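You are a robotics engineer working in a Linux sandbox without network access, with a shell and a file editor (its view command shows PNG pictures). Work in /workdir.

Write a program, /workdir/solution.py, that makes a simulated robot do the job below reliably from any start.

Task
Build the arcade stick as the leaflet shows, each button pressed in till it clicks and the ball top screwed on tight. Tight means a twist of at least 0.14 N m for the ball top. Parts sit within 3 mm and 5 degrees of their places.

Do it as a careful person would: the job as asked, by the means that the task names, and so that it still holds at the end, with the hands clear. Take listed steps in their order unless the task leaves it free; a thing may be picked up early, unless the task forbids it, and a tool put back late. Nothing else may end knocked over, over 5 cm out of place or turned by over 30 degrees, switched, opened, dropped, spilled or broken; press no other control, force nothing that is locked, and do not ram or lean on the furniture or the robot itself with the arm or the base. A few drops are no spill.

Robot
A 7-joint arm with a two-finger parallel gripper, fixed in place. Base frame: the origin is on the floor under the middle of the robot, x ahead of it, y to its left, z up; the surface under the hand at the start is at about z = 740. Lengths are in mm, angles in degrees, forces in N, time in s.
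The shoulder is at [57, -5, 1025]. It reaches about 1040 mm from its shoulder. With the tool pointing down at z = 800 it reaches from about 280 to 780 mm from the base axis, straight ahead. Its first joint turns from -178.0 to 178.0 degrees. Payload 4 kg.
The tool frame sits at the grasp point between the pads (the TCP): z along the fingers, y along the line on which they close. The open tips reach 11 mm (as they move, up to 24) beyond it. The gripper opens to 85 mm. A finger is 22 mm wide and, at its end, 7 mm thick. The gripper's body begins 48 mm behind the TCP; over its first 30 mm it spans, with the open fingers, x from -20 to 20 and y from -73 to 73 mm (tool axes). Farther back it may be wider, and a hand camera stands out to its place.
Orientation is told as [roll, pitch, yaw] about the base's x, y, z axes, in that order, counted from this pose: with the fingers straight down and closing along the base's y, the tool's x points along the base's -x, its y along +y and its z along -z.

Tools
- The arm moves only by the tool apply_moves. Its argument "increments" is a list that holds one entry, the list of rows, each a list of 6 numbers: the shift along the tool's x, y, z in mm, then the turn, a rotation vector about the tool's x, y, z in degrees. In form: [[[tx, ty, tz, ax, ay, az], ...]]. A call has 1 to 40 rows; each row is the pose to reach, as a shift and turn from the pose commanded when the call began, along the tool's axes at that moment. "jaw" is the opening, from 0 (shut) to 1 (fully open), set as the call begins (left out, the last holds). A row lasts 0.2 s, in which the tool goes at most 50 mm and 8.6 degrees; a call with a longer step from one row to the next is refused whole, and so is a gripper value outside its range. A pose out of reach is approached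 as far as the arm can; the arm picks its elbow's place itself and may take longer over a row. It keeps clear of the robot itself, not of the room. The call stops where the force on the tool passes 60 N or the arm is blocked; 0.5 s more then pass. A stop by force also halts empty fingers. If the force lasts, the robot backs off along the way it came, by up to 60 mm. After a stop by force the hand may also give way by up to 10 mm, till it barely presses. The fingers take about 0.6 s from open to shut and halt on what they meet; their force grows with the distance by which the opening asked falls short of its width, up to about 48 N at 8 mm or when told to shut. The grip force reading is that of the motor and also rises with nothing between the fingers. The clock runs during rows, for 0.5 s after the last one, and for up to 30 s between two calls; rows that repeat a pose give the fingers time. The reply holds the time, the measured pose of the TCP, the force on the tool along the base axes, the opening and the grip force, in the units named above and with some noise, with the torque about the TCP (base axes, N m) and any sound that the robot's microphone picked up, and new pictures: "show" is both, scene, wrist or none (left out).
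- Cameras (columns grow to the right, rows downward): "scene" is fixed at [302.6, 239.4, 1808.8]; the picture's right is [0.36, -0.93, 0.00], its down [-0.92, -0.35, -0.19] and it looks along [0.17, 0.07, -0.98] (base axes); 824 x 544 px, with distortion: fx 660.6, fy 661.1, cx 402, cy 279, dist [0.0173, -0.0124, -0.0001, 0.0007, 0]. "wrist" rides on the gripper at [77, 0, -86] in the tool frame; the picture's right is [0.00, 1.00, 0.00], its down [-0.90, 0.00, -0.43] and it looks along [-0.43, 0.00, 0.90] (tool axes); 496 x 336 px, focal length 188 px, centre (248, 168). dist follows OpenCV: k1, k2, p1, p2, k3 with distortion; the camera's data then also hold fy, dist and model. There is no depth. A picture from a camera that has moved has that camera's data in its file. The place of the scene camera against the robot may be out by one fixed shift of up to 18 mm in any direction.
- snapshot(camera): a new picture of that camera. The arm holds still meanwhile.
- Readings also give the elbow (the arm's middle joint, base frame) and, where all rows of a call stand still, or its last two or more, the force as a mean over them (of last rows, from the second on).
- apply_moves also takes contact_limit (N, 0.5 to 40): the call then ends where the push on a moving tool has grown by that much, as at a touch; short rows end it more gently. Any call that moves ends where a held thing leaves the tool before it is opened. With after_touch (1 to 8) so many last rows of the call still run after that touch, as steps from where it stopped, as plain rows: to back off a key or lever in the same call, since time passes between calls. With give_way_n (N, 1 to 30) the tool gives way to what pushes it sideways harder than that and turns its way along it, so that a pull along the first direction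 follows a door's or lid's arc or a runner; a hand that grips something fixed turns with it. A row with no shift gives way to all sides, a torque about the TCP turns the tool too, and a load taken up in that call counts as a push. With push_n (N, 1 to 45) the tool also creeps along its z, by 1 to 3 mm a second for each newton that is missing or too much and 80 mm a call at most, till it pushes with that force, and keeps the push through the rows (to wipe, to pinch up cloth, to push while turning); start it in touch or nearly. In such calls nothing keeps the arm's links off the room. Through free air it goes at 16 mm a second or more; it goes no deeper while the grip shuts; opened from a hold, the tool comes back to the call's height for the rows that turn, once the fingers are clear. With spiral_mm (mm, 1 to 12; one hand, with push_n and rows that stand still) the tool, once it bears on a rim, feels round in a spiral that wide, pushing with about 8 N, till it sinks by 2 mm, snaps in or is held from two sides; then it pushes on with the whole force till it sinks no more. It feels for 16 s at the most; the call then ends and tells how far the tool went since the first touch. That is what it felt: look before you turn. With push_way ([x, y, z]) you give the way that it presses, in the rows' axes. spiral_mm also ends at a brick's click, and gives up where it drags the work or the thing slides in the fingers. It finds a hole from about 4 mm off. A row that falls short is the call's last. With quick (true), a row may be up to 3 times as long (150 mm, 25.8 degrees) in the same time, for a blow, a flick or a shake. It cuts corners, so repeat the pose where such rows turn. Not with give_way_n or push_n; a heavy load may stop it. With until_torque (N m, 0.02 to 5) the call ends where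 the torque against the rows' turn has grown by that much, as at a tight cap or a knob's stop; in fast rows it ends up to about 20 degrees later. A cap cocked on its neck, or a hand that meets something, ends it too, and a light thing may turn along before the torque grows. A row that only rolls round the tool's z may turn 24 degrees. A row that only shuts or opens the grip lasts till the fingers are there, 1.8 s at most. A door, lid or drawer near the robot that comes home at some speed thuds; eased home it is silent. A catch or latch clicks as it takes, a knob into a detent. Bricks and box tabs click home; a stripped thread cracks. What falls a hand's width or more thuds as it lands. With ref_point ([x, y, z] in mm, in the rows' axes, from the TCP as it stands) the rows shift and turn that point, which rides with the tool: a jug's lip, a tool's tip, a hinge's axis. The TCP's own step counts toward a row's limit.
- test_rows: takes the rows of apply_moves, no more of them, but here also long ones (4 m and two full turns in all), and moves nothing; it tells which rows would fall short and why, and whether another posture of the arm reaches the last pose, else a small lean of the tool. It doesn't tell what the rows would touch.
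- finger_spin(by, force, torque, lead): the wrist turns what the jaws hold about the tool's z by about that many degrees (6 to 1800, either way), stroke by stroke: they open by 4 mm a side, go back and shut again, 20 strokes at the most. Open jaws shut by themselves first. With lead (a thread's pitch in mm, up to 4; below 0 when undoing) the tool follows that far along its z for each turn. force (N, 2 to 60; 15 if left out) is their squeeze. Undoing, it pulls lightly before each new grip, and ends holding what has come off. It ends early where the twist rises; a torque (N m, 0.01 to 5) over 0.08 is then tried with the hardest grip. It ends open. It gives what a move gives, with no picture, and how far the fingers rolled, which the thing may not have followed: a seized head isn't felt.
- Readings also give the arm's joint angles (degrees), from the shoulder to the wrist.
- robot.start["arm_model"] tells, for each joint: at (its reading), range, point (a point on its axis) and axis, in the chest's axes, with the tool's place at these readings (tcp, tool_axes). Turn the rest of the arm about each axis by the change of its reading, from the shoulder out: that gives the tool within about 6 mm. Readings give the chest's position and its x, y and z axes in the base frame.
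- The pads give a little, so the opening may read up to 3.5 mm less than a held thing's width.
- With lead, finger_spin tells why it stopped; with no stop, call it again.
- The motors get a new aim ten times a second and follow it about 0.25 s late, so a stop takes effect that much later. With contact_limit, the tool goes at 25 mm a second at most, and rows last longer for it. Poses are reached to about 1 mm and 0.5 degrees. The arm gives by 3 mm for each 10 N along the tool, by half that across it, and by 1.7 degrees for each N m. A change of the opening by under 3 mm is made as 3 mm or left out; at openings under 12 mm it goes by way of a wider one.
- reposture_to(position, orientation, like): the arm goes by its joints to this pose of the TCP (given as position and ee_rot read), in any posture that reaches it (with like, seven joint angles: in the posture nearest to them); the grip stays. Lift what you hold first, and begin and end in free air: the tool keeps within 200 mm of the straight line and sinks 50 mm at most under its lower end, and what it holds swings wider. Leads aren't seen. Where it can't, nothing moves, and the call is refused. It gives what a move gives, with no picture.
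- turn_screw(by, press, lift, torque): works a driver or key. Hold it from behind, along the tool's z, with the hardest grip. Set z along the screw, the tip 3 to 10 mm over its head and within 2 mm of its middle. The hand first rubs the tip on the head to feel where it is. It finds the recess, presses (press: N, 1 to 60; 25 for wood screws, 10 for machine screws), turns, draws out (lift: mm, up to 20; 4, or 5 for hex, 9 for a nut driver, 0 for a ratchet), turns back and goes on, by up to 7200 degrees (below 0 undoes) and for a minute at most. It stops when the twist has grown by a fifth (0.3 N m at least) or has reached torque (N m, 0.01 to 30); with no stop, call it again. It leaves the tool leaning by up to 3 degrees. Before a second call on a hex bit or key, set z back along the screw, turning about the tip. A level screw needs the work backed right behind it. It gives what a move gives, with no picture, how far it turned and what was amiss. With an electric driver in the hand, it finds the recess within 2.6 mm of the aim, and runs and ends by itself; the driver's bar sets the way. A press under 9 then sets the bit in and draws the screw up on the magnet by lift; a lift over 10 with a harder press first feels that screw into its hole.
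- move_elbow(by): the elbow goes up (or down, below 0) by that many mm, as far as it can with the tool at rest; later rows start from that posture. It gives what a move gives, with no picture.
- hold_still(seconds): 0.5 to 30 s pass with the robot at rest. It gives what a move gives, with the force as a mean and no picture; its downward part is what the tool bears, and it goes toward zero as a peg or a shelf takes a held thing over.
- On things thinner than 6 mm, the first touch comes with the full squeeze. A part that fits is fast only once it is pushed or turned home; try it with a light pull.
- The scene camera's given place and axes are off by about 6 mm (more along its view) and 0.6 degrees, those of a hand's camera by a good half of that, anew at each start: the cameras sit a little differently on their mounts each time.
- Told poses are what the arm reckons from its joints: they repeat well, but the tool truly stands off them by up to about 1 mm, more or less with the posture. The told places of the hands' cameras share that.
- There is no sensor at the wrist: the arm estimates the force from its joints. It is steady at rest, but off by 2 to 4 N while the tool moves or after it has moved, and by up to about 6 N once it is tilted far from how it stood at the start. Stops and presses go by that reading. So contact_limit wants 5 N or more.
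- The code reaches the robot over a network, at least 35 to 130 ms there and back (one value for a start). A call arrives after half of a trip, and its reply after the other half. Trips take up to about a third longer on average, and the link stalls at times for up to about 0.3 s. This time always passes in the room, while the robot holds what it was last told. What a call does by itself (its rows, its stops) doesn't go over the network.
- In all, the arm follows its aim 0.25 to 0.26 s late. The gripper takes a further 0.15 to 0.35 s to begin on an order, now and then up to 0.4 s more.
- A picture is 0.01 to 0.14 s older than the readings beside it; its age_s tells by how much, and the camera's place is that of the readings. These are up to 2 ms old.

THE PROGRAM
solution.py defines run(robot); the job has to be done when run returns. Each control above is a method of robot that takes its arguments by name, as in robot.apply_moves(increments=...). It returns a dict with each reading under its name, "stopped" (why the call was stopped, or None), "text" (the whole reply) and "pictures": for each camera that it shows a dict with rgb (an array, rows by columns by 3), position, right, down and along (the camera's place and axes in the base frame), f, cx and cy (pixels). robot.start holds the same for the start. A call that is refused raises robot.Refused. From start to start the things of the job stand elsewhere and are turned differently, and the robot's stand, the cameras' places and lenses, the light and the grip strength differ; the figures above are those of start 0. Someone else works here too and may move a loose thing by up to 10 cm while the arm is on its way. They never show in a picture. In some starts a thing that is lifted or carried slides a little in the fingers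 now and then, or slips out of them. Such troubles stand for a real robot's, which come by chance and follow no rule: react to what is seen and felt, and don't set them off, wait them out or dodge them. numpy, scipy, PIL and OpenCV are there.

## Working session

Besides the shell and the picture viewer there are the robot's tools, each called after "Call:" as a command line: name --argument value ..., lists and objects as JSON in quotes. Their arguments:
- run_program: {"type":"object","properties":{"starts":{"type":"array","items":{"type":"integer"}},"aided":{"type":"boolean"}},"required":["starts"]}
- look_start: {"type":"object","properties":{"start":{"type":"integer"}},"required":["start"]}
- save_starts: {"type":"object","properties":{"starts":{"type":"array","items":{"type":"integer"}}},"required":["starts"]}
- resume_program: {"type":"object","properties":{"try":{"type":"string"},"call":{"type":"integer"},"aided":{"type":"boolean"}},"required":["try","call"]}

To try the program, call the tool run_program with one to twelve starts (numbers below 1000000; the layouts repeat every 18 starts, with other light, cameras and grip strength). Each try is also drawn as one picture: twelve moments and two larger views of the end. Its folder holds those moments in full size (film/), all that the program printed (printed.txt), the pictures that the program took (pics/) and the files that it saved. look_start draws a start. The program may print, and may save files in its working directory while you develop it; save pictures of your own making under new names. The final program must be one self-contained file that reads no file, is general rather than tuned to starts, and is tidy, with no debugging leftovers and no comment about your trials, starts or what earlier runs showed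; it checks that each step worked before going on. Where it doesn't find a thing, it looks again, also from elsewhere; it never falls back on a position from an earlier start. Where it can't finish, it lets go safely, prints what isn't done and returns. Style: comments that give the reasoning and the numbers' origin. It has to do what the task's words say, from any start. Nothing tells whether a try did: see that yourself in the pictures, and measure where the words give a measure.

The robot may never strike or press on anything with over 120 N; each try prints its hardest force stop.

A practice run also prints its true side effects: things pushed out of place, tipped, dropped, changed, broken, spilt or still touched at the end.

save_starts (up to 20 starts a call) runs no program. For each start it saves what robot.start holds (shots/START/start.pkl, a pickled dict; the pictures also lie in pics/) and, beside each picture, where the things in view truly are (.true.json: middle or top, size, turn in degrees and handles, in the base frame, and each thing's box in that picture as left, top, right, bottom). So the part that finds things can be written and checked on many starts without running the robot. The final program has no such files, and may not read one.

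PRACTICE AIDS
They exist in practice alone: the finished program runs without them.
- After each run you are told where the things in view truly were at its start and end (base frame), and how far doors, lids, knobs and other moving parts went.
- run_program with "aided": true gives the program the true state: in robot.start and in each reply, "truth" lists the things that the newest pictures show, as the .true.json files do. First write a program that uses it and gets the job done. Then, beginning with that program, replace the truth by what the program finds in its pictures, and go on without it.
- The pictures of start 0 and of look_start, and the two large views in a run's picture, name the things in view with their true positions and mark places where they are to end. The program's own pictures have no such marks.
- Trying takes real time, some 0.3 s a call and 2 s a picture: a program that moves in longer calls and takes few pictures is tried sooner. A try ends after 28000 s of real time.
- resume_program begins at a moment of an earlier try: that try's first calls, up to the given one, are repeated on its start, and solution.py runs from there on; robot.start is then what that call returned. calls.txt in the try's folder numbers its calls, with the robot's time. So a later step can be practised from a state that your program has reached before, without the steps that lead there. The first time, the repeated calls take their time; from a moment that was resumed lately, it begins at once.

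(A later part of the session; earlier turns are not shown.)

```bash
cd /workdir && cat src/a_head.py src/b_see.py
```

```text
"""Builds the arcade stick as its leaflet shows.

The case is found by its pattern of holes, and a few views of those holes calibrate the hand
camera. The leaflet gives the colour of each big button. Every part is then looked at from close
by, stood up or brought nearer if need be, gripped, lined up with its place by another picture,
put in and made fast. A step that fails is begun again from a fresh look.

Lengths are in mm, angles in degrees and forces in N. A pose is (position, rotation matrix) in the
base frame. Sizes of things were measured from pictures, grip widths and touches.
"""
from dataclasses import dataclass, field
from itertools import product

import cv2
import numpy as np
from scipy import ndimage
from scipy.optimize import least_squares, minimize
from scipy.spatial.transform import Rotation

UP = np.array([0.0, 0.0, 1.0])
TABLE_GUESS = 740.0     # from the robot's description; the calibration refines it

# The case, in its own frame: origin in the middle of the panel, the stripe on the -y side.
CASE_HALF = np.array([150.0, 100.0])
CASE_HEIGHT = 52.0
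# In the leaflet's order: the three small holes, the back row, the front row.
HOLES = np.array([(25, 72, 0), (63, 72, 0), (101, 72, 0),
                  (-12, 4, 0), (25, 18, 0), (63, 18, 0), (101, 12, 0),
                  (-12, -38, 0), (25, -24, 0), (63, -24, 0), (101, -30, 0)], float)
HOLE_RADII = np.array([11.7] * 3 + [14.6] * 8)
SHAFT = np.array([-92.0, -12.0, 0.0])
STUD_TOP = 36.0         # the threaded end of the shaft, over the panel
SLEEVE_TOP = 26.0       # the top of the sleeve on the shaft
SEATED_TOP = 7.0        # the top of a button that has clicked in, over the panel
BALL_SEAT = 44.0        # the middle of the ball over the panel once it is screwed home

# The leaflet is an A3 sheet on a stand. Sheet coordinates: u to the right from the middle of its
# lower edge, v up the sheet.
SHEET_HALF, SHEET_LENGTH, SHEET_LEAN = 210.0, 297.0, 28.0
PLAN_MIDDLE, PLAN_SCALE = np.array([100.0, 44.5]), 0.343    # its picture "from above"
DARK_PRINTS = ([(49, 10), (152, 10), (152, 79), (49, 79)],
               [(-141, 88), (-43, 69), (-63, 13), (-159, 33)])

# Colours as (log red/green, log blue/green), less the same for the table top. That takes out
# both the brightness and the camera's colour cast.
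TINTS = {'red': (1.05, 0.10), 'yellow': (0.10, -1.04), 'green': (-0.86, -0.44),
         'blue': (-0.68, 0.66)}


@dataclass
class Shape:
    """A part as a stack of rings (radius, height), heights counted from where it is gripped."""
    rings: np.ndarray
    bite: float         # how far the fingertips reach past that place
    area: tuple         # the least and most that it shows from any side, in mm2, with slack
    tilts: tuple        # the tilts of its axis at which it rests

    @property
    def width(self):
        return 2 * self.rings[:, 0].max()

    def points(self, axis, count):
        rims = self.rings[:, :1, None] * circle(count) + self.rings[:, 1:, None] * UP
        return rims.reshape(-1, 3) @ swing(UP, axis).T

    def rest(self, axis):
        """The height of the gripping place when the part rests with its axis this way."""
        slant = np.hypot(axis[0], axis[1])
        return (self.rings[:, 0] * slant - self.rings[:, 1] * axis[2]).max()


def button_shape(barrel, flange, plunger, area):
    return Shape(np.array([(barrel, -19.1), (flange, -1.6), (flange, 1.6), (plunger, 5.4)]),
                 5, area, (0, 84, 180))


LATITUDES = np.radians(np.linspace(-70.5, 90, 15))      # the ball has a flat round its thread
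SHAPES = {colour: button_shape(14.1, 16.5, 12.0, (450, 1400)) for colour in TINTS}
SHAPES.update(
    white=button_shape(11.1, 13.5, 9.3, (330, 1000)),
    sleeve=Shape(np.array([(6.35, -20.0), (6.35, 6.0)]), 4, (80, 520), (0, 90)),
    washer=Shape(np.array([(18.2, -1.0), (18.2, 1.0)]), 4, (300, 1400), (0,)),
    ball=Shape(17.5 * np.c_[np.cos(LATITUDES), np.sin(LATITUDES)], 8, (450, 1400), (0, 54, 104)))
BUTTONS = [*TINTS, 'white']
LOOKS = {kind: 'red' if kind == 'ball' else kind for kind in SHAPES}


class Unfinished(Exception):
    """The job can't go on."""


class Mishap(Exception):
    """This attempt went wrong; the step can be begun again."""


# ---------------------------------------------------------------------------- geometry

def turn(vector):
    return Rotation.from_rotvec(vector, degrees=True).as_matrix()


def turn_vector(matrix):
    return Rotation.from_matrix(matrix).as_rotvec(degrees=True)


def spin(angle):
    c, s = np.cos(np.radians(angle)), np.sin(np.radians(angle))
    return np.array([[c, -s, 0], [s, c, 0], [0, 0, 1.0]])


def norm(vector):
    return np.linalg.norm(vector, axis=-1)


def unit(vector):
    return vector / np.maximum(norm(vector), 1e-9)[..., None]


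def angle_between(a, b):
    return np.degrees(np.arctan2(norm(np.cross(a, b)), np.dot(a, b)))


def heading(vector):
    return np.degrees(np.arctan2(vector[1], vector[0]))


def swing(a, b):
    """The shortest turn that takes direction a to direction b."""
    hinge = np.cross(a, b)
    if norm(hinge) < 1e-7:      # in line: any hinge across them will do
        hinge = np.cross(a, (0.6, 0.8, 0))
    return turn(unit(hinge) * angle_between(a, b))


def apart(a, b):
    """Distance as seen from above."""
    return norm((a - b)[..., :2])


def circle(count):
    angles = np.linspace(0, 2 * np.pi, count, endpoint=False)
    return np.c_[np.cos(angles), np.sin(angles), np.zeros(count)]


def place(frame, points):
    """Points of a level frame (x, y, z, yaw) in the base frame."""
    return np.asarray(points, float) @ spin(frame[3]).T + frame[:3]


def local(frame, points):
    return (np.asarray(points, float) - frame[:3]) @ spin(frame[3])


def on_sheet(leaflet, uv):
    """Sheet coordinates in the base frame. The leaflet's own x points away from its reader."""
    u, v = np.moveaxis(np.asarray(uv, float), -1, 0)
    lean = np.radians(SHEET_LEAN)
    return place(leaflet, np.stack([v * np.sin(lean), -u, v * np.cos(lean)], -1))


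# ---------------------------------------------------------------------------- seeing

FINGER_ROW = 185        # the fingers show in the hand picture from this row down


class View:
    """A picture with its camera. The mount is the camera's error: a shift and a turn."""

    def __init__(self, picture, mount=np.zeros(6)):
        self.rgb = picture['rgb'].astype(np.float32)
        self.size = np.array(self.rgb.shape[1::-1])
        left, _, right = np.linalg.svd(np.array([picture[k] for k in ('right', 'down', 'along')]).T)
        self.told = np.array(picture['position'], float), left @ right
        self.focal = np.array([picture['f'], picture.get('fy', picture['f'])])
        self.centre = np.array([picture['cx'], picture['cy']]) - 0.5
        self.barrel = picture.get('dist', [0.0])[0]
        self.remount(mount)
        log = np.log(cv2.GaussianBlur(self.rgb, (0, 0), 0.7) + 4)
        self.tone = np.dstack([log[..., 0] - log[..., 1], log[..., 2] - log[..., 1], log[..., 1]])

    def remount(self, mount):
        origin, axes = self.told
        self.origin, self.axes = origin + axes @ mount[:3], axes @ turn(mount[3:6])

    def pixel(self, points):
        q = (points - self.origin) @ self.axes
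        n = q[..., :2] / np.maximum(q[..., 2:], 1e-3)
        return n * (1 + self.barrel * np.minimum(norm(n), 1)[..., None] ** 2) * self.focal + self.centre

    def ray(self, pixels):
        n = (np.asarray(pixels, float) - self.centre) / self.focal
        n = n / (1 + self.barrel * norm(n)[..., None] ** 2)
        return unit(np.concatenate([n, np.ones_like(n[..., :1])], -1) @ self.axes.T)

    def on_plane(self, pixels, z):
        ray = self.ray(pixels)
        return self.origin + ray * (z - self.origin[2]) / np.minimum(ray[..., 2:], -1e-3)

    def shows(self, pixels):
        return ((pixels > 2) & (pixels < self.size - 3)).all(-1)

    def sample(self, image, points):
        """The image at a 2-D array of base-frame points; NaN outside the picture."""
        return cv2.remap(image, self.pixel(points).astype(np.float32), None, cv2.INTER_LINEAR,
                         borderValue=(np.nan,) * 3)

    def balance(self, tint):
        """Counts colour and brightness from those of the table top."""
        self.tone[..., :2] -= tint
        table = (abs(self.tone[..., :2]) < 0.03).all(-1) & (self.rgb[..., 1] > 70)
        self.tone[..., 2] -= np.median(self.tone[table, 2]) if table.sum() > 500 else np.log(170)
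        return self


def table_tint(views, case):
    """The commonest colour on the table round the case, as this camera shows it."""
    spots = np.stack([radius * circle(200) for radius in range(190, 420, 8)])
    spots = place(case, spots - CASE_HEIGHT * UP)
    tone = np.concatenate([view.sample(view.tone, spots).reshape(-1, 3) for view in views])
    tone = tone[tone[:, 2] > np.log(75)]
    # The top is beige under any lamp, which rules out the bluish panel.
    counts, a, b = np.histogram2d(tone[:, 0], tone[:, 1],
                                  [np.arange(-0.1, 0.2, 0.005), np.arange(-0.3, 0.04, 0.005)])
    i, j = np.unravel_index(ndimage.gaussian_filter(counts, 2).argmax(), counts.shape)
    return np.array([a[i], b[j]]) + 0.0025


def likeness(view, look):
    """An image that is above 0 where the picture shows this kind of surface.

    Each bound lies about half-way to the colour next to it, so that 0 falls on the outline.
    """
    a, b, light = np.moveaxis(view.tone, -1, 0)
    if look in TINTS:
        tint = np.array(TINTS[look]) / norm(TINTS[look]) ** 2
        along, across = a * tint[0] + b * tint[1], abs(a * tint[1] - b * tint[0])
        bounds = [along - 0.38, 0.5 * along - across, light + 2.3]
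    elif look == 'white':       # (-0.04, 0.11): bluer than the table, less so than the panel
        burnt_out = (view.rgb.min(-1) - 246) / 200
        return np.maximum(np.min([b - 0.055, 0.165 - b, a + 0.085, 0.03 - a, light + 0.5], 0), burnt_out)
    elif look == 'washer':      # black, but with a sheen that can be as light as the table
        black = np.minimum(-0.9 - light, 0.35 - np.hypot(a, b)) / 4
        return np.maximum(np.min([b - 0.04, 0.03 - a, a + 0.2, 0.35 - light], 0), black)
    elif look == 'sleeve':      # black and narrow: judged against what lies round it
        round_it = cv2.morphologyEx(light, cv2.MORPH_CLOSE, np.ones((25, 25), np.uint8))
        bounds = [round_it - light - 0.6, 0.3 - np.hypot(a, b), 4 * (b - a + 0.16)]
    elif look == 'wood':        # (0.09, -0.10)
        bounds = [a - b - 0.1, 0.4 - a + b, a - 0.03, light + 0.7]
    elif look == 'panel':       # (-0.10, 0.20)
        bounds = [b - a - 0.2, 0.5 - b + a, light + 0.8]
    else:                       # the table, shadows included
        bounds = [0.045 - abs(a), 0.055 - abs(b), light + 0.8]
    return np.min(bounds, 0)


def patches(mask, least):
    """The pixels (column, row) of each connected patch of at least so many."""
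    _, labels, stats, _ = cv2.connectedComponentsWithStats(mask.astype(np.uint8), connectivity=4)
    for label, (x, y, w, h, area) in enumerate(stats):
        if label and area >= least:
            yield np.argwhere(labels[y:y + h, x:x + w] == label)[:, ::-1] + (x, y)


def find_case(view, z):
    """The rough frame of the case from its holes, empty or with buttons in them, or None."""
    light = view.tone[..., 2]
    masks = [light < cv2.morphologyEx(light, cv2.MORPH_CLOSE, np.ones((45, 45), np.uint8)) - 0.75]
    masks[0] &= norm(view.tone[..., :2]) < 0.7
    masks += [likeness(view, colour) > 0.15 for colour in TINTS]
    spots = []
    for pixels in (p for mask in masks for p in patches(mask, 25) if len(p) < 2500):
        points = view.on_plane(pixels, z)[:, :2]
        least, most = 4 * np.sqrt(abs(np.linalg.eigvalsh(np.cov(points.T))))
        if least > 14 and most < 42:
            spots.append(points.mean(0) @ [1, 1j])
    # As complex numbers, two spots taken for two holes give the turn by one division.
    spots, holes = np.array(spots), HOLES[:, :2] @ [1, 1j]
    best, gaps = 6.3, None      # most of the eleven holes have to agree
    for p, q, (i, j) in product(spots, spots, ((3, 6), (7, 10), (0, 2), (4, 6), (8, 10), (0, 8), (2, 10))):
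        factor = (q - p) / (holes[j] - holes[i])
        if abs(abs(factor) - 1) < 0.07:
            gap = abs((p + factor * (holes - holes[i]))[:, None] - spots)
            score = np.maximum(1 - (gap.min(1) / 6) ** 2, 0).sum()
            if score > best:
                best, gaps = score, gap
    if gaps is None:
        return None
    met = gaps.min(1) < 6
    holes, spots = holes[met], spots[gaps.argmin(1)[met]]
    factor = np.exp(1j * np.angle(np.vdot(holes - holes.mean(), spots - spots.mean())))
    middle = spots.mean() - factor * holes.mean()
    return np.array([middle.real, middle.imag, z, np.degrees(np.angle(factor))])


def panel_marks(empty):
    """Points on the edges of the empty holes and the print, with normals from dark to light."""
    points = [HOLES[i] + HOLE_RADII[i] * circle(24) for i in empty]
    normals = [circle(24) for _ in empty]
    corners = np.array([(29.0, -3.9, 0), (37.4, 0, 0), (29.0, 3.9, 0)])     # an arrow by the shaft
    sides = np.roll(corners, -1, 0) - corners
    for angle, share in product(range(0, 360, 45), (0.4, 0.6)):
        points.append((corners + share * sides) @ spin(angle).T + SHAFT - (0.3, 0.3, 0))
        normals.append(unit(np.cross(sides, UP)) @ spin(angle).T)
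    points.append([(x, -74.3, 0) for x in range(-140, 141, 10)])            # the stripe's upper edge
    normals.append([(0, 1, 0)] * 29)
    return np.concatenate(points), np.concatenate(normals)


def find_edges(view, points, normals, span):
    """Where the picture gets lighter along each normal: pixels, their normals, and which hold."""
    pixels = view.pixel(points)
    along = unit(view.pixel(points + 0.1 * np.cross(UP, normals)) - pixels)
    across = np.c_[along[:, 1], -along[:, 0]]
    across *= np.sign(((view.pixel(points + 0.1 * normals) - pixels) * across).sum(1))[:, None]
    steps = np.arange(-span, span + 0.1, 0.25)
    lines = (pixels[:, None] + steps[:, None] * across[:, None]).astype(np.float32)
    # Blue is the channel in which the orange stripe is as dark as the holes.
    profiles = cv2.remap(view.rgb[..., 2], lines, None, cv2.INTER_CUBIC, borderMode=cv2.BORDER_REPLICATE)
    slopes = 4 * ndimage.gaussian_filter1d(profiles, 2, axis=1, order=1, mode='nearest')
    peak = slopes[:, 1:-1].argmax(1) + 1
    before, top, after = (slopes[np.arange(len(peak)), peak + k] for k in (-1, 0, 1))
    between = 0.5 * (before - after) / np.minimum(before - 2 * top + after, -1e-6)
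    return pixels + (steps[peak] + between / 4)[:, None] * across, across, (top > 8) & (abs(between) < 0.6)


def over_fingers(view, pixels, holding):
    """Which pixels of a hand picture neither the fingers nor a held part can cover."""
    beside = abs(pixels[:, 0] - view.centre[0]) > 32
    return view.shows(pixels) & (pixels[:, 1] < np.where(beside | (not holding), FINGER_ROW, FINGER_ROW - 20))


def calibrate(views, cases):
    """The hand camera's mount and the case's frame, from the holes in differently turned views."""
    points, normals = panel_marks(range(len(HOLES)))
    points, normals = points[:24 * len(HOLES)], normals[:24 * len(HOLES)]
    guess = np.r_[np.zeros(6), cases[0], 0.0]       # the last number: how much blur widens a hole

    def misses(x):
        # The given error of the mount keeps what the views can't tell from drifting.
        found = [x[:3] / 6, x[3:6] / 0.6, [(x[8] - cases[0][2]) / 5]]
        for view, (pixels, across, good) in zip(views, edges):
            view.remount(x[:6])
            model = view.pixel(place(x[6:10], points + x[10] * normals))
            found.append(((model - pixels) * across).sum(1)[good])
        return np.concatenate(found)

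    frames = cases
    for span in (4, 3, 2, 2):
        edges = []
        for view, frame in zip(views, frames):
            view.remount(guess[:6])
            rims = place(frame, points)
            pixels, across, good = find_edges(view, rims, normals @ spin(frame[3]).T, span)
            edges.append((pixels, across, good & over_fingers(view, view.pixel(rims), False)))
        guess = least_squares(misses, guess, loss='soft_l1', f_scale=0.3).x
        frames = [guess[6:10]] * len(views)
    return guess[:6], guess[6:10], np.median(abs(misses(guess)))


def track_case(view, case, empty, spot, holding):
    """The frame of the case, refined by the marks near a spot on it; None if they don't fit."""
    points, normals = panel_marks(empty)
    weights = 60 / (60 + apart(points, spot))
    guess = np.zeros(4)     # a shift, a turn about the spot, and how much blur widens the dark

    def frame(x):
        yaw = case[3] + x[2]
        return np.r_[place(case, spot) + (x[0], x[1], 0) - spin(yaw) @ spot, yaw]

    def marks(x):
        return place(frame(x), points + x[3] * normals)

    def misses(x):
        return ((view.pixel(marks(x)) - pixels) * across).sum(1)

    for span in (5, 3, 2):
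        seen = over_fingers(view, view.pixel(marks(guess)), holding)
        pixels, across, good = find_edges(view, marks(guess), normals @ spin(frame(guess)[3]).T, span)
        good &= seen
        guess = least_squares(lambda x: np.r_[(misses(x) * weights)[good], x / (10, 10, 2, 1)], guess,
                              loss='cauchy', f_scale=0.1 * span).x
    fitting = good & (abs(misses(guess)) < 0.8)
    near = seen & (apart(points, spot) < 40)
    # The marks at the spot itself have to fit, not only the like ones beside it.
    if fitting[near].sum() < max(10, 0.55 * near.sum()) or fitting.sum() < 0.5 * seen.sum():
        return None
    return frame(guess)


def sheet_template():
    """Sheet coordinates over the leaflet's lowest row of pictures, and 1 where that is dark."""
    grid = np.dstack(np.meshgrid(np.arange(-200, 201, 4.0), np.arange(2, 95, 4.0)))
    depth = [[max(cv2.pointPolygonTest(np.float32(shape), tuple(p), True) for shape in DARK_PRINTS)
              for p in row] for row in grid]
    return grid, np.clip(0.5 + np.float32(depth) / 4, 0, 1)


def find_leaflet(view, case, guess=None):
    """The leaflet's frame and how well it fits (up to 1), by its two dark pictures."""
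    grid, dark = sheet_template()
    shade = cv2.GaussianBlur(-view.rgb.min(-1), (0, 0), 0.7)
    if guess is None:
        # It stands on the table behind the case, facing the robot more or less.
        best = -1
        strip = np.dstack(np.meshgrid(np.arange(-600, 601, 4.0), grid[:, 0, 1]))
        for yaw, behind in product(azimuth(case) + np.arange(-48, 49, 4), range(90, 500, 8)):
            frame = np.r_[place(np.r_[case[:3], yaw], (behind, 0, -CASE_HEIGHT)), yaw]
            seen = np.nan_to_num(view.sample(shade, on_sheet(frame, strip)), nan=-128)
            scores = cv2.matchTemplate(seen, dark, cv2.TM_CCOEFF_NORMED)[0]
            if scores.max() > best:
                best, guess = scores.max(), np.r_[on_sheet(frame, (4 * scores.argmax() - 400, 0)), yaw]

    def misfit(x):
        seen = view.sample(shade, on_sheet(guess + (x[0], x[1], 0, x[2] / 3), grid))
        shown = np.isfinite(seen)
        return -np.corrcoef(seen[shown], dark[shown])[0, 1] if dark[shown].sum() > 300 else 1.0

    fit = minimize(misfit, np.zeros(3), method='Nelder-Mead',
                   options={'initial_simplex': np.r_[np.zeros((1, 3)), 8 * np.eye(3)], 'xatol': 0.1})
    return guess + (fit.x[0], fit.x[1], 0, fit.x[2] / 3), -fit.fun


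def read_colours(view, leaflet):
    """The colours of the eight big buttons in the picture "from above"; None if unclear."""
    dots = PLAN_MIDDLE + PLAN_SCALE * HOLES[3:, None, :2] + 2 * circle(8)[:, :2]
    scores = [np.median(view.sample(likeness(view, colour), on_sheet(leaflet, dots)), 1) for colour in TINTS]
    colours = [list(TINTS)[i] for i in np.argmax(scores, 0)]
    clear = np.max(scores, 0).min() > -0.1 and all(colours.count(colour) == 2 for colour in TINTS)
    return colours if clear else None


@dataclass(eq=False)
class Part:
    """A loose part. Its place is that of the spot where it is gripped."""
    look: str
    at: np.ndarray
    floor: float                    # the height of what it rests on
    outlines: list                  # (camera place, rays along its outline) for each view
    kind: str = None                # known once its shape has been fitted
    axis: np.ndarray = field(default_factory=UP.copy)
    propped: bool = False           # whether it may lean on something or sit in a hole

    @property
    def shape(self):
        return SHAPES[self.kind or self.look]

    @property
    def handle(self):
        """Where along its axis it is taken, and its width there."""
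        if self.kind in BUTTONS and self.axis[2] < -0.5:    # on its head: by the barrel's end
            return -14.0, 2 * self.shape.rings[0, 0]
        return 0.0, self.shape.width

    @property
    def seen_from(self):
        return norm(self.outlines[-1][0] - self.at)


def trace(view, image, pixels):
    """Rays along the outline of a patch, to a quarter of a pixel."""
    low, high = np.maximum(pixels.min(0) - 3, 0), pixels.max(0) + 4
    piece = image[low[1]:high[1], low[0]:high[0]].astype(np.float32)
    own = np.zeros(piece.shape, bool)
    own[tuple((pixels - low).T[::-1])] = True
    piece = np.where(own, abs(piece), -abs(piece))
    fine = np.argwhere(cv2.resize(piece, None, fx=4, fy=4) > 0)[:, ::-1]
    return view.ray(low + (cv2.convexHull(fine.astype(np.int32))[:, 0] - 1.5) / 4)


def outline_misses(part, shape, at, axis, widening):
    """How far the shape's outline passes the seen ones: a row of 32 directions for each view."""
    points = shape.points(axis, 36) + at
    if axis[2] > 0.5:       # what has sunk into a hole doesn't show
        points += np.maximum(part.floor - points[:, 2:], 0) * axis / axis[2]
    found = []
    for origin, rays in part.outlines:
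        frame = swing(UP, unit(rays.mean(0)))
        reach = [(q[:, :2] / q[:, 2:] @ circle(32)[:, :2].T).max(0)
                 for q in ((points - origin) @ frame, rays @ frame)]
        found.append((reach[0] - reach[1]) * norm(at - origin) + widening)
    return np.array(found)


def fit_outlines(part, shape, pose, start):
    """Fits pose(x), a place and an axis, to the outlines. Returns the misfit in mm and those."""
    def misses(x):      # the last number is the blur's widening, which has to stay small
        return np.r_[outline_misses(part, shape, *pose(x), x[-1]).ravel(), 3 * x[-1]]

    fit = least_squares(misses, [*start, 0], loss='soft_l1', f_scale=0.4, max_nfev=25)
    return np.sqrt(2 * fit.cost / len(fit.fun)), *pose(fit.x)


def fit_part(part):
    """Sets the part's kind, place and axis to those that explain its outlines best.

    Returns the misfit in mm and by how much the next best explanation is worse.
    """
    fits = []
    for kind in (k for k in SHAPES if LOOKS[k] == part.look):
        shape = SHAPES[kind]
        for tilt in shape.tilts[:1] if kind == 'ball' else shape.tilts:
            def resting(x):
                axis = spin(x[2]) @ turn((0, tilt, 0)) @ UP
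                return np.array([x[0], x[1], part.floor + shape.rest(axis)]), axis

            misfit, at, axis = min((fit_outlines(part, shape, resting, [*part.at[:2], way])
                                    for way in (range(0, 360, 90) if tilt % 180 else [0])), key=lambda f: f[0])
            # Parts mostly stand; lying ones have one more freedom, which flatters them.
            fits.append((misfit + 0.1 * (0 < tilt < 180), kind, at, axis))
    if part.propped and len(part.outlines) > 1 and min(fit[0] for fit in fits) > 0.5:
        for index, (_, kind, at, axis) in enumerate(fits):
            free = fit_outlines(part, SHAPES[kind], lambda x: (x[:3], turn(4 * x[3:6]) @ axis), [*at, 0, 0, 0])
            fits[index] = min(fits[index], (free[0] + 0.15, kind, *free[1:]), key=lambda f: f[0])
    fits.sort(key=lambda f: f[0])
    misfit, part.kind, part.at, part.axis = fits[0]
    rivals = [fit[0] for fit in fits if fit[1] != part.kind or angle_between(fit[3], part.axis) > 25]
    return misfit, min(rivals, default=np.inf) - misfit


def spoilt_view(part):
    """The number of a view whose outline glare or something behind has spoilt, or None."""
    errors = outline_misses(part, part.shape, part.at, part.axis, 0).std(1)
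    return errors.argmax() if errors.max() > max(0.7, 1.8 * errors.min()) else None


def find_thread(view, ball):
    """The direction from the ball's middle to its threaded hole and how clearly it shows."""
    red = cv2.GaussianBlur(view.rgb[..., 0], (0, 0), 0.8)
    size = norm(view.pixel(ball + 6 * view.axes[:, 0]) - view.pixel(ball))     # the hole is 6 mm wide
    disc = cv2.getStructuringElement(cv2.MORPH_ELLIPSE, (2 * int(size) + 1,) * 2)
    darkness = 1 - red / cv2.morphologyEx(red, cv2.MORPH_CLOSE, disc)
    facing = unit(view.origin - ball)
    slants = np.radians(np.arange(0, 72, 2))[:, None, None]
    ways = (np.sin(slants) * circle(120) + np.cos(slants) * UP) @ swing(UP, facing).T
    seen = np.nan_to_num(view.sample(darkness, ball + 16.5 * ways))
    weights = np.maximum(seen - 0.6 * seen.max(), 0) * np.sin(slants[..., 0] + 0.02)
    way = unit((ways * weights[..., None]).sum((0, 1)))
    return way, seen.max()


def shows_button(view, case, hole, kind):
    """Whether a picture shows this colour right over the hole and not round it."""
    flange = SHAPES[kind].width / 2
    rings = [HOLES[hole] + 3 * UP + radius * circle(24) for radius in (0.7 * flange, flange + 3.5)]
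    inside, outside = (view.sample(likeness(view, kind), place(case, rings)) > 0).mean(1)
    return inside > 0.8 and outside < 0.4


def sleeve_width(view, case):
    """How wide the black on the shaft is, in a slanting view that has the panel behind it."""
    foot = place(case, SHAFT)
    side = unit(np.cross(foot - view.origin, UP))
    across = np.arange(-11, 11.1, 0.5)[:, None] * side
    blue = view.sample(view.rgb[..., 2], foot + np.array([across + z * UP for z in range(19, 24)]))
    return 22.5 * (blue < 0.5 * np.percentile(blue, 85)).mean()


def washer_share(view, case):
    """How much of the place of the washer's rim looks unlike the panel round it."""
    rings = [SHAFT + 2 * UP + radius * circle(48) for radius in (16, 23)]
    rim, panel = view.sample(view.tone, place(case, rings))
    a, b, light = (rim - np.median(panel, 0)).T
    return ((abs(light) > 0.3) | (a - b > 0.12)).mean()
```

```bash
cd /workdir && cat src/c_world.py src/d_arm.py
```

```text
# ---------------------------------------------------------------------------- the table

def box_distance(points, half):
    """Distance to a box that has its top at the origin and goes down without end."""
    beyond = np.concatenate([abs(points[..., :2]) - half, points[..., 2:]], -1)
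    return norm(np.maximum(beyond, 0)) + np.minimum(beyond.max(-1), 0)


class World:
    """What has been seen on the table so far."""
    CELLS = np.dstack([*np.mgrid[-900:1100:10, -1000:1000:10], np.zeros((200, 200))])

    def __init__(self, case):
        self.case = case
        self.table = case[2] - CASE_HEIGHT
        self.leaflet = None
        self.block = None       # the wooden block on whose middle peg the washer lies
        self.parts = []
        self.filled = {}        # hole -> kind of the button in it
        self.wanted = set(LOOKS.values())
        self.dropped = set(TINTS)       # the looks that are also sought on the panel
        self.votes = np.zeros(self.CELLS.shape[:2])     # above 0 where mostly seen as table top
        self.top = np.float32(case[:2] + 200 * circle(8)[:, :2])        # the outline of the top

    @property
    def empty(self):
        return [hole for hole in range(len(HOLES)) if hole not in self.filled]

    def inside(self, point):
        """How far a point lies inside the table top, as far as that has been seen."""
        return cv2.pointPolygonTest(self.top, tuple(point[:2].tolist()), True)

    def floor(self, point):
        """The height of the panel or the table under a point."""
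        return self.case[2] if (abs(local(self.case, point)[:2]) < CASE_HALF).all() else self.table

    def expect(self, kind, at):
        """Lists a part that has left the fingers here; any sighting of it will replace that."""
        self.parts.append(Part(LOOKS[kind], at, self.floor(at), [(at + 2000 * UP, None)], kind))

    def leaflet_distance(self, points):
        if self.leaflet is None:
            return np.full(points.shape[:-1], np.inf)
        x, y, z = np.moveaxis(local(self.leaflet, points), -1, 0)
        c, s = np.cos(np.radians(SHEET_LEAN)), np.sin(np.radians(SHEET_LEAN))
        # The stand is about 200 deep; 8 mm are kept for the error of the fit.
        return np.max([z * s - x * c, abs(y) - SHEET_HALF, z - SHEET_LENGTH * c, x - 200], 0) - 8

    def clearance(self, points, ignoring=None):
        """The least distance from the points to anything that stands on the table, or to it."""
        gaps = [points[:, 2] - self.table, self.leaflet_distance(points),
                box_distance(local(self.case, points), CASE_HALF)]
        posts = [(*place(self.case, SHAFT + STUD_TOP * UP), 7)]
        posts += [(*place(self.case, HOLES[i] + SEATED_TOP * UP), HOLE_RADII[i]) for i in self.filled]
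        posts += [(*part.at[:2], part.at[2] + part.shape.rest(-part.axis),
                   part.shape.width / 2 + 2 + 8 * norm(part.axis[:2]))
                  for part in self.parts if part is not ignoring]
        if self.block is not None:
            gaps.append(box_distance(local(self.block, points), (90, 30)))
            posts += [(*place(self.block, (x, 0, 13)), 5) for x in (-60, 60)]
        posts = np.array(posts)
        low = points[points[:, 2] < posts[:, 2].max() + 40, None]
        if len(low):
            beside, above = apart(low, posts[:, :3]) - posts[:, 3], low[..., 2] - posts[:, 2]
            gaps.append(np.where((beside > 0) & (above > 0), np.hypot(beside, above), np.maximum(beside, above)))
        return min(gap.min() for gap in gaps)

    def sightings(self, view, opening):
        """The loose parts in a picture. The opening is None for the scene camera."""
        grounds = {look: likeness(view, look) > 0 for look in ('table', 'wood', 'panel')}
        for look in sorted(self.wanted):
            image, shape = likeness(view, look), SHAPES[look]
            mask = ndimage.binary_opening(image > 0, np.ones((3, 3)))
            for pixels in patches(mask, 15):
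                if len(pixels) > 8000 or not view.shows(pixels).all():
                    continue
                if opening is not None:     # a patch that may be, or touch, a finger
                    aside = abs(pixels[:, 0] - view.centre[0]) > 1.39 * (opening / 2 - 2)
                    if (aside & (pixels[:, 1] >= FINGER_ROW)).any():
                        continue
                middle = pixels.mean(0)
                rim = cv2.convexHull(pixels.astype(np.int32))[:, 0] - middle
                ways = circle(24)[:, :2]
                ring = ways * ((rim @ ways.T).max(0) + 3)[:, None] + middle
                ring = tuple(np.clip(ring.round().astype(int), 0, view.size - 1).T[::-1])
                share = {ground: where[ring].mean() for ground, where in grounds.items()}
                hollow = not mask[tuple(middle.round().astype(int)[::-1])]
                on_panel = local(self.case, view.on_plane(middle, self.case[2] + 4))
                if (abs(on_panel[:2]) < CASE_HALF).all():
                    if look not in self.dropped:
                        continue
                    floor, ground = self.case[2], share['panel']
                    fixed = [HOLES[i] for i in self.filled]
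                    if look in ('sleeve', 'washer'):
                        fixed = [*HOLES, SHAFT]
                    if fixed and apart(np.array(fixed), on_panel).min() < 15:
                        continue
                elif look == 'washer' and share['wood'] > 0.3:      # the peg holds it 21 mm up
                    floor, ground, hollow = self.table + 21, 1, True
                else:
                    floor, ground = self.table, share['table'] + min(share['wood'], 0.25)
                # The middle of a standing part's outline is about half its height up.
                at = view.on_plane(middle, floor + np.ptp(shape.rings[:, 1]) / 2)
                reach = norm(at - view.origin)
                area = len(pixels) * (reach / view.focal[0]) ** 2 * (view.ray(middle) @ view.axes[:, 2]) ** 3
                if look == 'sleeve':        # shadows and seams are thinner and less black
                    stout = 4 * np.sqrt(np.linalg.eigvalsh(np.cov(pixels.T))[0]) * reach / view.focal[0]
                    if stout < 10 or np.percentile(view.tone[pixels[:, 1], pixels[:, 0], 2], 20) > -1.0:
                        continue
                sight = np.linspace(view.origin, at, 60)
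                if (ground > 0.45 and shape.area[0] < area < shape.area[1]
                        and (look in TINTS or hollow == (look == 'washer'))
                        and 230 < apart(at, SHOULDER) < 980 and apart(at, self.case[:3]) < 700
                        and self.leaflet_distance(sight).min() > -8):
                    at[2] = floor + shape.rest(UP)
                    yield Part(look, at, floor, [(view.origin, trace(view, image, pixels))],
                               propped=floor > self.table or share['wood'] > 0.1)

    def note_furniture(self, view, bare):
        """Updates the outline of the table top and the place of the block."""
        cells = self.CELLS + self.table * UP
        seen = view.sample(bare, cells)
        steep = apart(cells, view.origin) < 2.2 * (view.origin[2] - self.table)
        self.votes += steep * ((seen > 0) - 0.4 * (seen < 0))
        # Light spots on the floor are small, or don't reach as far as the case.
        pieces = [self.CELLS[p[:, 1], p[:, 0]]
                  for p in patches(ndimage.binary_opening(self.votes > 0, np.ones((3, 3))), 150)]
        pieces = [piece for piece in pieces if apart(piece, self.case[:3]).min() < 260]
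        if pieces:
            self.top = cv2.convexHull(np.float32(np.concatenate(pieces)[:, :2]))
        for pixels in patches(likeness(view, 'wood') > 0, 400):
            middle, sides, yaw = cv2.minAreaRect(np.float32(view.on_plane(pixels, self.table + 12)[:, :2]))
            if abs(max(sides) - 183) < 15 and abs(min(sides) - 63) < 15:
                self.block = np.array([*middle, self.table + 12, yaw + 90 * (sides[1] > sides[0])])

    def note(self, view, opening=None):
        """Adds what a picture shows, and returns the parts that it shows."""
        bare = likeness(view, 'table')
        if opening is not None:
            bare[FINGER_ROW:] = np.maximum(bare[FINGER_ROW:], 0)    # the fingers are no evidence
        self.note_furniture(view, bare)
        seen = list(self.sightings(view, opening))
        for part in seen:
            # The scene camera's places are out by up to 30 mm.
            known = [old for old in self.parts if apart(old.at, part.at)
                     < (35 if old.look == part.look and max(old.seen_from, part.seen_from) > 500 else 22)]
            # Of two sightings of one part, the nearer one is kept.
            if not any(old.look == part.look and old.seen_from < part.seen_from for old in known):
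                self.parts = [old for old in self.parts if old not in known] + [part]
        if opening is not None:     # a part is gone if a near view shows bare table all round its place
            self.parts = [part for part in self.parts if apart(part.at, view.origin) > 200 or not (
                view.sample(bare, part.at + np.array([5 * circle(8), 12 * circle(8)])) > 0).all()]
        return seen

    def clear_spots(self, part):
        """Places for setting a part down, well inside the table and the arm's reach, best first."""
        cells = self.CELLS[abs(apart(self.CELLS, SHOULDER) - 530) < 120][::3] + self.table * UP
        cells = cells[[self.inside(cell) > 65 for cell in cells]]
        others = np.array([p.at for p in self.parts if p is not part] + [place(self.case, SHAFT)])
        room = [apart(cells[:, None], others).min(1) - 18, self.leaflet_distance(cells) - 30,
                box_distance(local(self.case, cells + CASE_HEIGHT * UP), CASE_HALF) - 20]
        if self.block is not None:
            room.append(box_distance(local(self.block, cells), (90, 30)))
        score = np.minimum(np.min(room, 0), 90) - 0.06 * apart(cells, part.at) \
            - 0.1 * abs(apart(cells, SHOULDER) - 530)
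        return cells[np.argsort(-score)]


# ---------------------------------------------------------------------------- the arm

# Link lengths from robot.start["arm_model"]; the shoulder lies on the first joint's axis.
SHOULDER = np.array([60.0, 0.0, 1025.0])
UPPER_ARM, FOREARM, HAND = 420.8, 314.3, 309.5
POINTING_DOWN = np.diag([-1.0, 1.0, -1.0])
FULL_OPENING = 85.0
HALF_FINGER = 11.0


def azimuth(point):
    return heading(point[:2] - SHOULDER[:2])


def tool_axes(point, twist=0.0, lean=0.0):
    """Fingers down, the camera outward turned by the twist, the tips leaning toward the camera."""
    return spin(azimuth(point) + 180 + twist) @ POINTING_DOWN @ turn((0, lean, 0))


def fingertip(opening):
    """How far the tips reach past the TCP: they swing on links 57.5 mm long."""
    return np.sqrt(57.5 ** 2 - (opening / 2 - 5.5) ** 2) - 32.1


def hand_points(opening):
    """Points that fill out the hand, in the tool frame."""
    half, tip = opening / 2, fingertip(opening)
    boxes = [((-11, 11), (half, half + 7), (tip - 16, tip), 8),             # a fingertip
             ((-11, 11), (half, half + 12), (tip - 36, tip - 24), 8),
             ((-20, 20), (half, half + 14), (tip - 50, tip - 40), 14),      # its links
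             ((-13, 13), (half + 14, half + 32), (tip - 58, tip - 46), 14),
             ((-20, 20), (0, min(half + 45, 73)), (-78, -50), 15),          # the body
             ((-58, 40), (0, 30), (-125, -75), 20),
             ((62, 102), (0, 16), (-118, -80), 16),                         # the camera
             ((-46, 70), (0, 47), (-200, -140), 30),                        # the wrist
             ((-46, 46), (0, 46), (-330, -230), 46)]
    points = np.array([p for *sides, step in boxes for p in product(
        *(np.linspace(a, b, int(np.ceil((b - a) / step)) + 1) for a, b in sides))])
    return np.r_[points, points * (1, -1, 1)]


def strain(pose):
    """How awkward a pose is with the elbow up: 0 at best, infinite where it can't be held."""
    at, axes = pose
    wrist = at - HAND * axes[:, 2] - SHOULDER
    reach = norm(wrist)
    if not 262 < reach < 726:       # the elbow's stop, and 9 mm short of a straight arm
        return np.inf
    slope = np.arccos(wrist[2] / reach) + np.arccos((reach ** 2 + FOREARM ** 2 - UPPER_ARM ** 2) / (2 * reach * FOREARM))
    forearm = np.sin(slope) * unit(wrist * (1, 1, 0)) + np.cos(slope) * UP
    bend = angle_between(forearm, axes[:, 2])
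    roll = angle_between(np.cross(axes[:, 2], forearm), axes[:, 1])
    # Joint 6 ends at 117 degrees and joint 7 at 175; a straight wrist makes joints 5 and 7 whirl.
    if not 22 < bend < 112 or roll > 145:
        return np.inf
    return (roll / 110) ** 2 + (max(reach - 705, 0) / 12) ** 2


def posture(pose):
    """A pose as six numbers between which the arm can move without winding up its wrist."""
    at, axes = pose
    turned = spin(-azimuth(at) - 180) @ axes @ POINTING_DOWN
    lean = swing(UP, turned[:, 2])
    return np.r_[at, heading((lean.T @ turned)[:, 0]), turn_vector(lean)[:2]]


def route(start, goal, stride):
    """Poses along the straight line to the goal, each within one row of the one before."""
    first, last = posture(start), posture(goal)
    count = max(1, int(np.ceil(norm(goal[0] - start[0]) / stride)))
    while True:
        poses = [(x[:3], spin(azimuth(x) + 180) @ turn((*x[4:], 0)) @ spin(x[3]) @ POINTING_DOWN)
                 for x in np.linspace(first, last, count + 1)]
        widest = max(norm(turn_vector(a[1].T @ b[1])) for a, b in zip(poses, poses[1:]))
        if widest < 8.3:            # a row may turn by 8.6 degrees
            return poses[1:]
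        count = max(count + 1, int(count * widest / 8.3))


class Arm:
    """The robot's calls, in terms of poses in the base frame."""

    def __init__(self, robot):
        self.robot = robot
        self.grip = None        # the opening at which the fingers hold a part
        self.clicked = False
        self.take(robot.start)

    @property
    def pose(self):
        return self.aim, self.axes

    def take(self, reply, aim=None):
        self.reply = reply
        self.at = np.array(reply['position'], float)
        # Rows count from the pose last commanded, about which the readings scatter by 0.3 mm.
        self.aim = self.at if aim is None or norm(self.at - aim) > 2 else aim + (self.at - aim) / 5
        self.axes = Rotation.from_euler('xyz', reply['ee_rot'], degrees=True).as_matrix() @ POINTING_DOWN
        self.opening = reply['gripper_width']
        self.clicked |= any(word in str(reply.get('heard')) for word in ('snap', 'click'))
        if self.grip is not None and self.opening < self.grip - 7:
            self.grip = None
            raise Mishap('the part slipped out of the fingers')
        return reply

    def follow(self, poses, opening=None, show=None, **options):
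        """Runs through the poses. Returns whether a touch, where one was asked for, ended it."""
        if opening is not None:
            options['jaw'] = float(min(opening / FULL_OPENING, 1))
        while poses:
            # Twenty rows turn by less than half a circle, so their rotation vectors stay in line.
            batch, poses = poses[:20], poses[20:]
            rows = [np.r_[(at - self.aim) @ self.axes, turn_vector(self.axes.T @ axes)] for at, axes in batch]
            rows[0] = rows[0] / max(1, norm(rows[0][:3]) / 49, norm(rows[0][3:]) / 8.5)
            if show and not poses:
                options['show'] = show
            reply = self.robot.apply_moves(increments=[np.array(rows).tolist()], **options)
            self.take(reply, None if reply['stopped'] or 'push_n' in options else batch[-1][0])
            if reply['stopped']:
                if 'contact_limit' in options or 'push_n' in options:
                    return True
                raise Mishap(f'the arm was stopped: {self.reply["stopped"]}')
        return False

    def go(self, pose, stride=35, **options):
        return self.follow(route(self.pose, pose, stride), **options)

    def rise(self, by):
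        self.go((self.aim + by * UP, self.axes), 20)

    def stay(self, rows, **options):
        return self.follow([self.pose] * rows, **options)

    def feel(self, pose, limit=7):
        """Goes slowly toward a pose; returns whether it met something on the way."""
        return self.go(pose, 3, contact_limit=limit)

    def push(self, force, **options):
        self.stay(4, push_n=force, push_way=(-UP @ self.axes).tolist(), **options)

    def open(self, opening):
        self.grip = None
        self.stay(4, opening=opening)

    def reposture(self, point):
        """Brings the elbow up and the wrist to the middle of its range, as strain() assumes."""
        angle = float(azimuth(point))
        self.take(self.robot.reposture_to(position=point.tolist(), orientation=[0, 0, angle - 180],
                                          like=[angle, 30, 0, 80, 0, 70, 0]))
```

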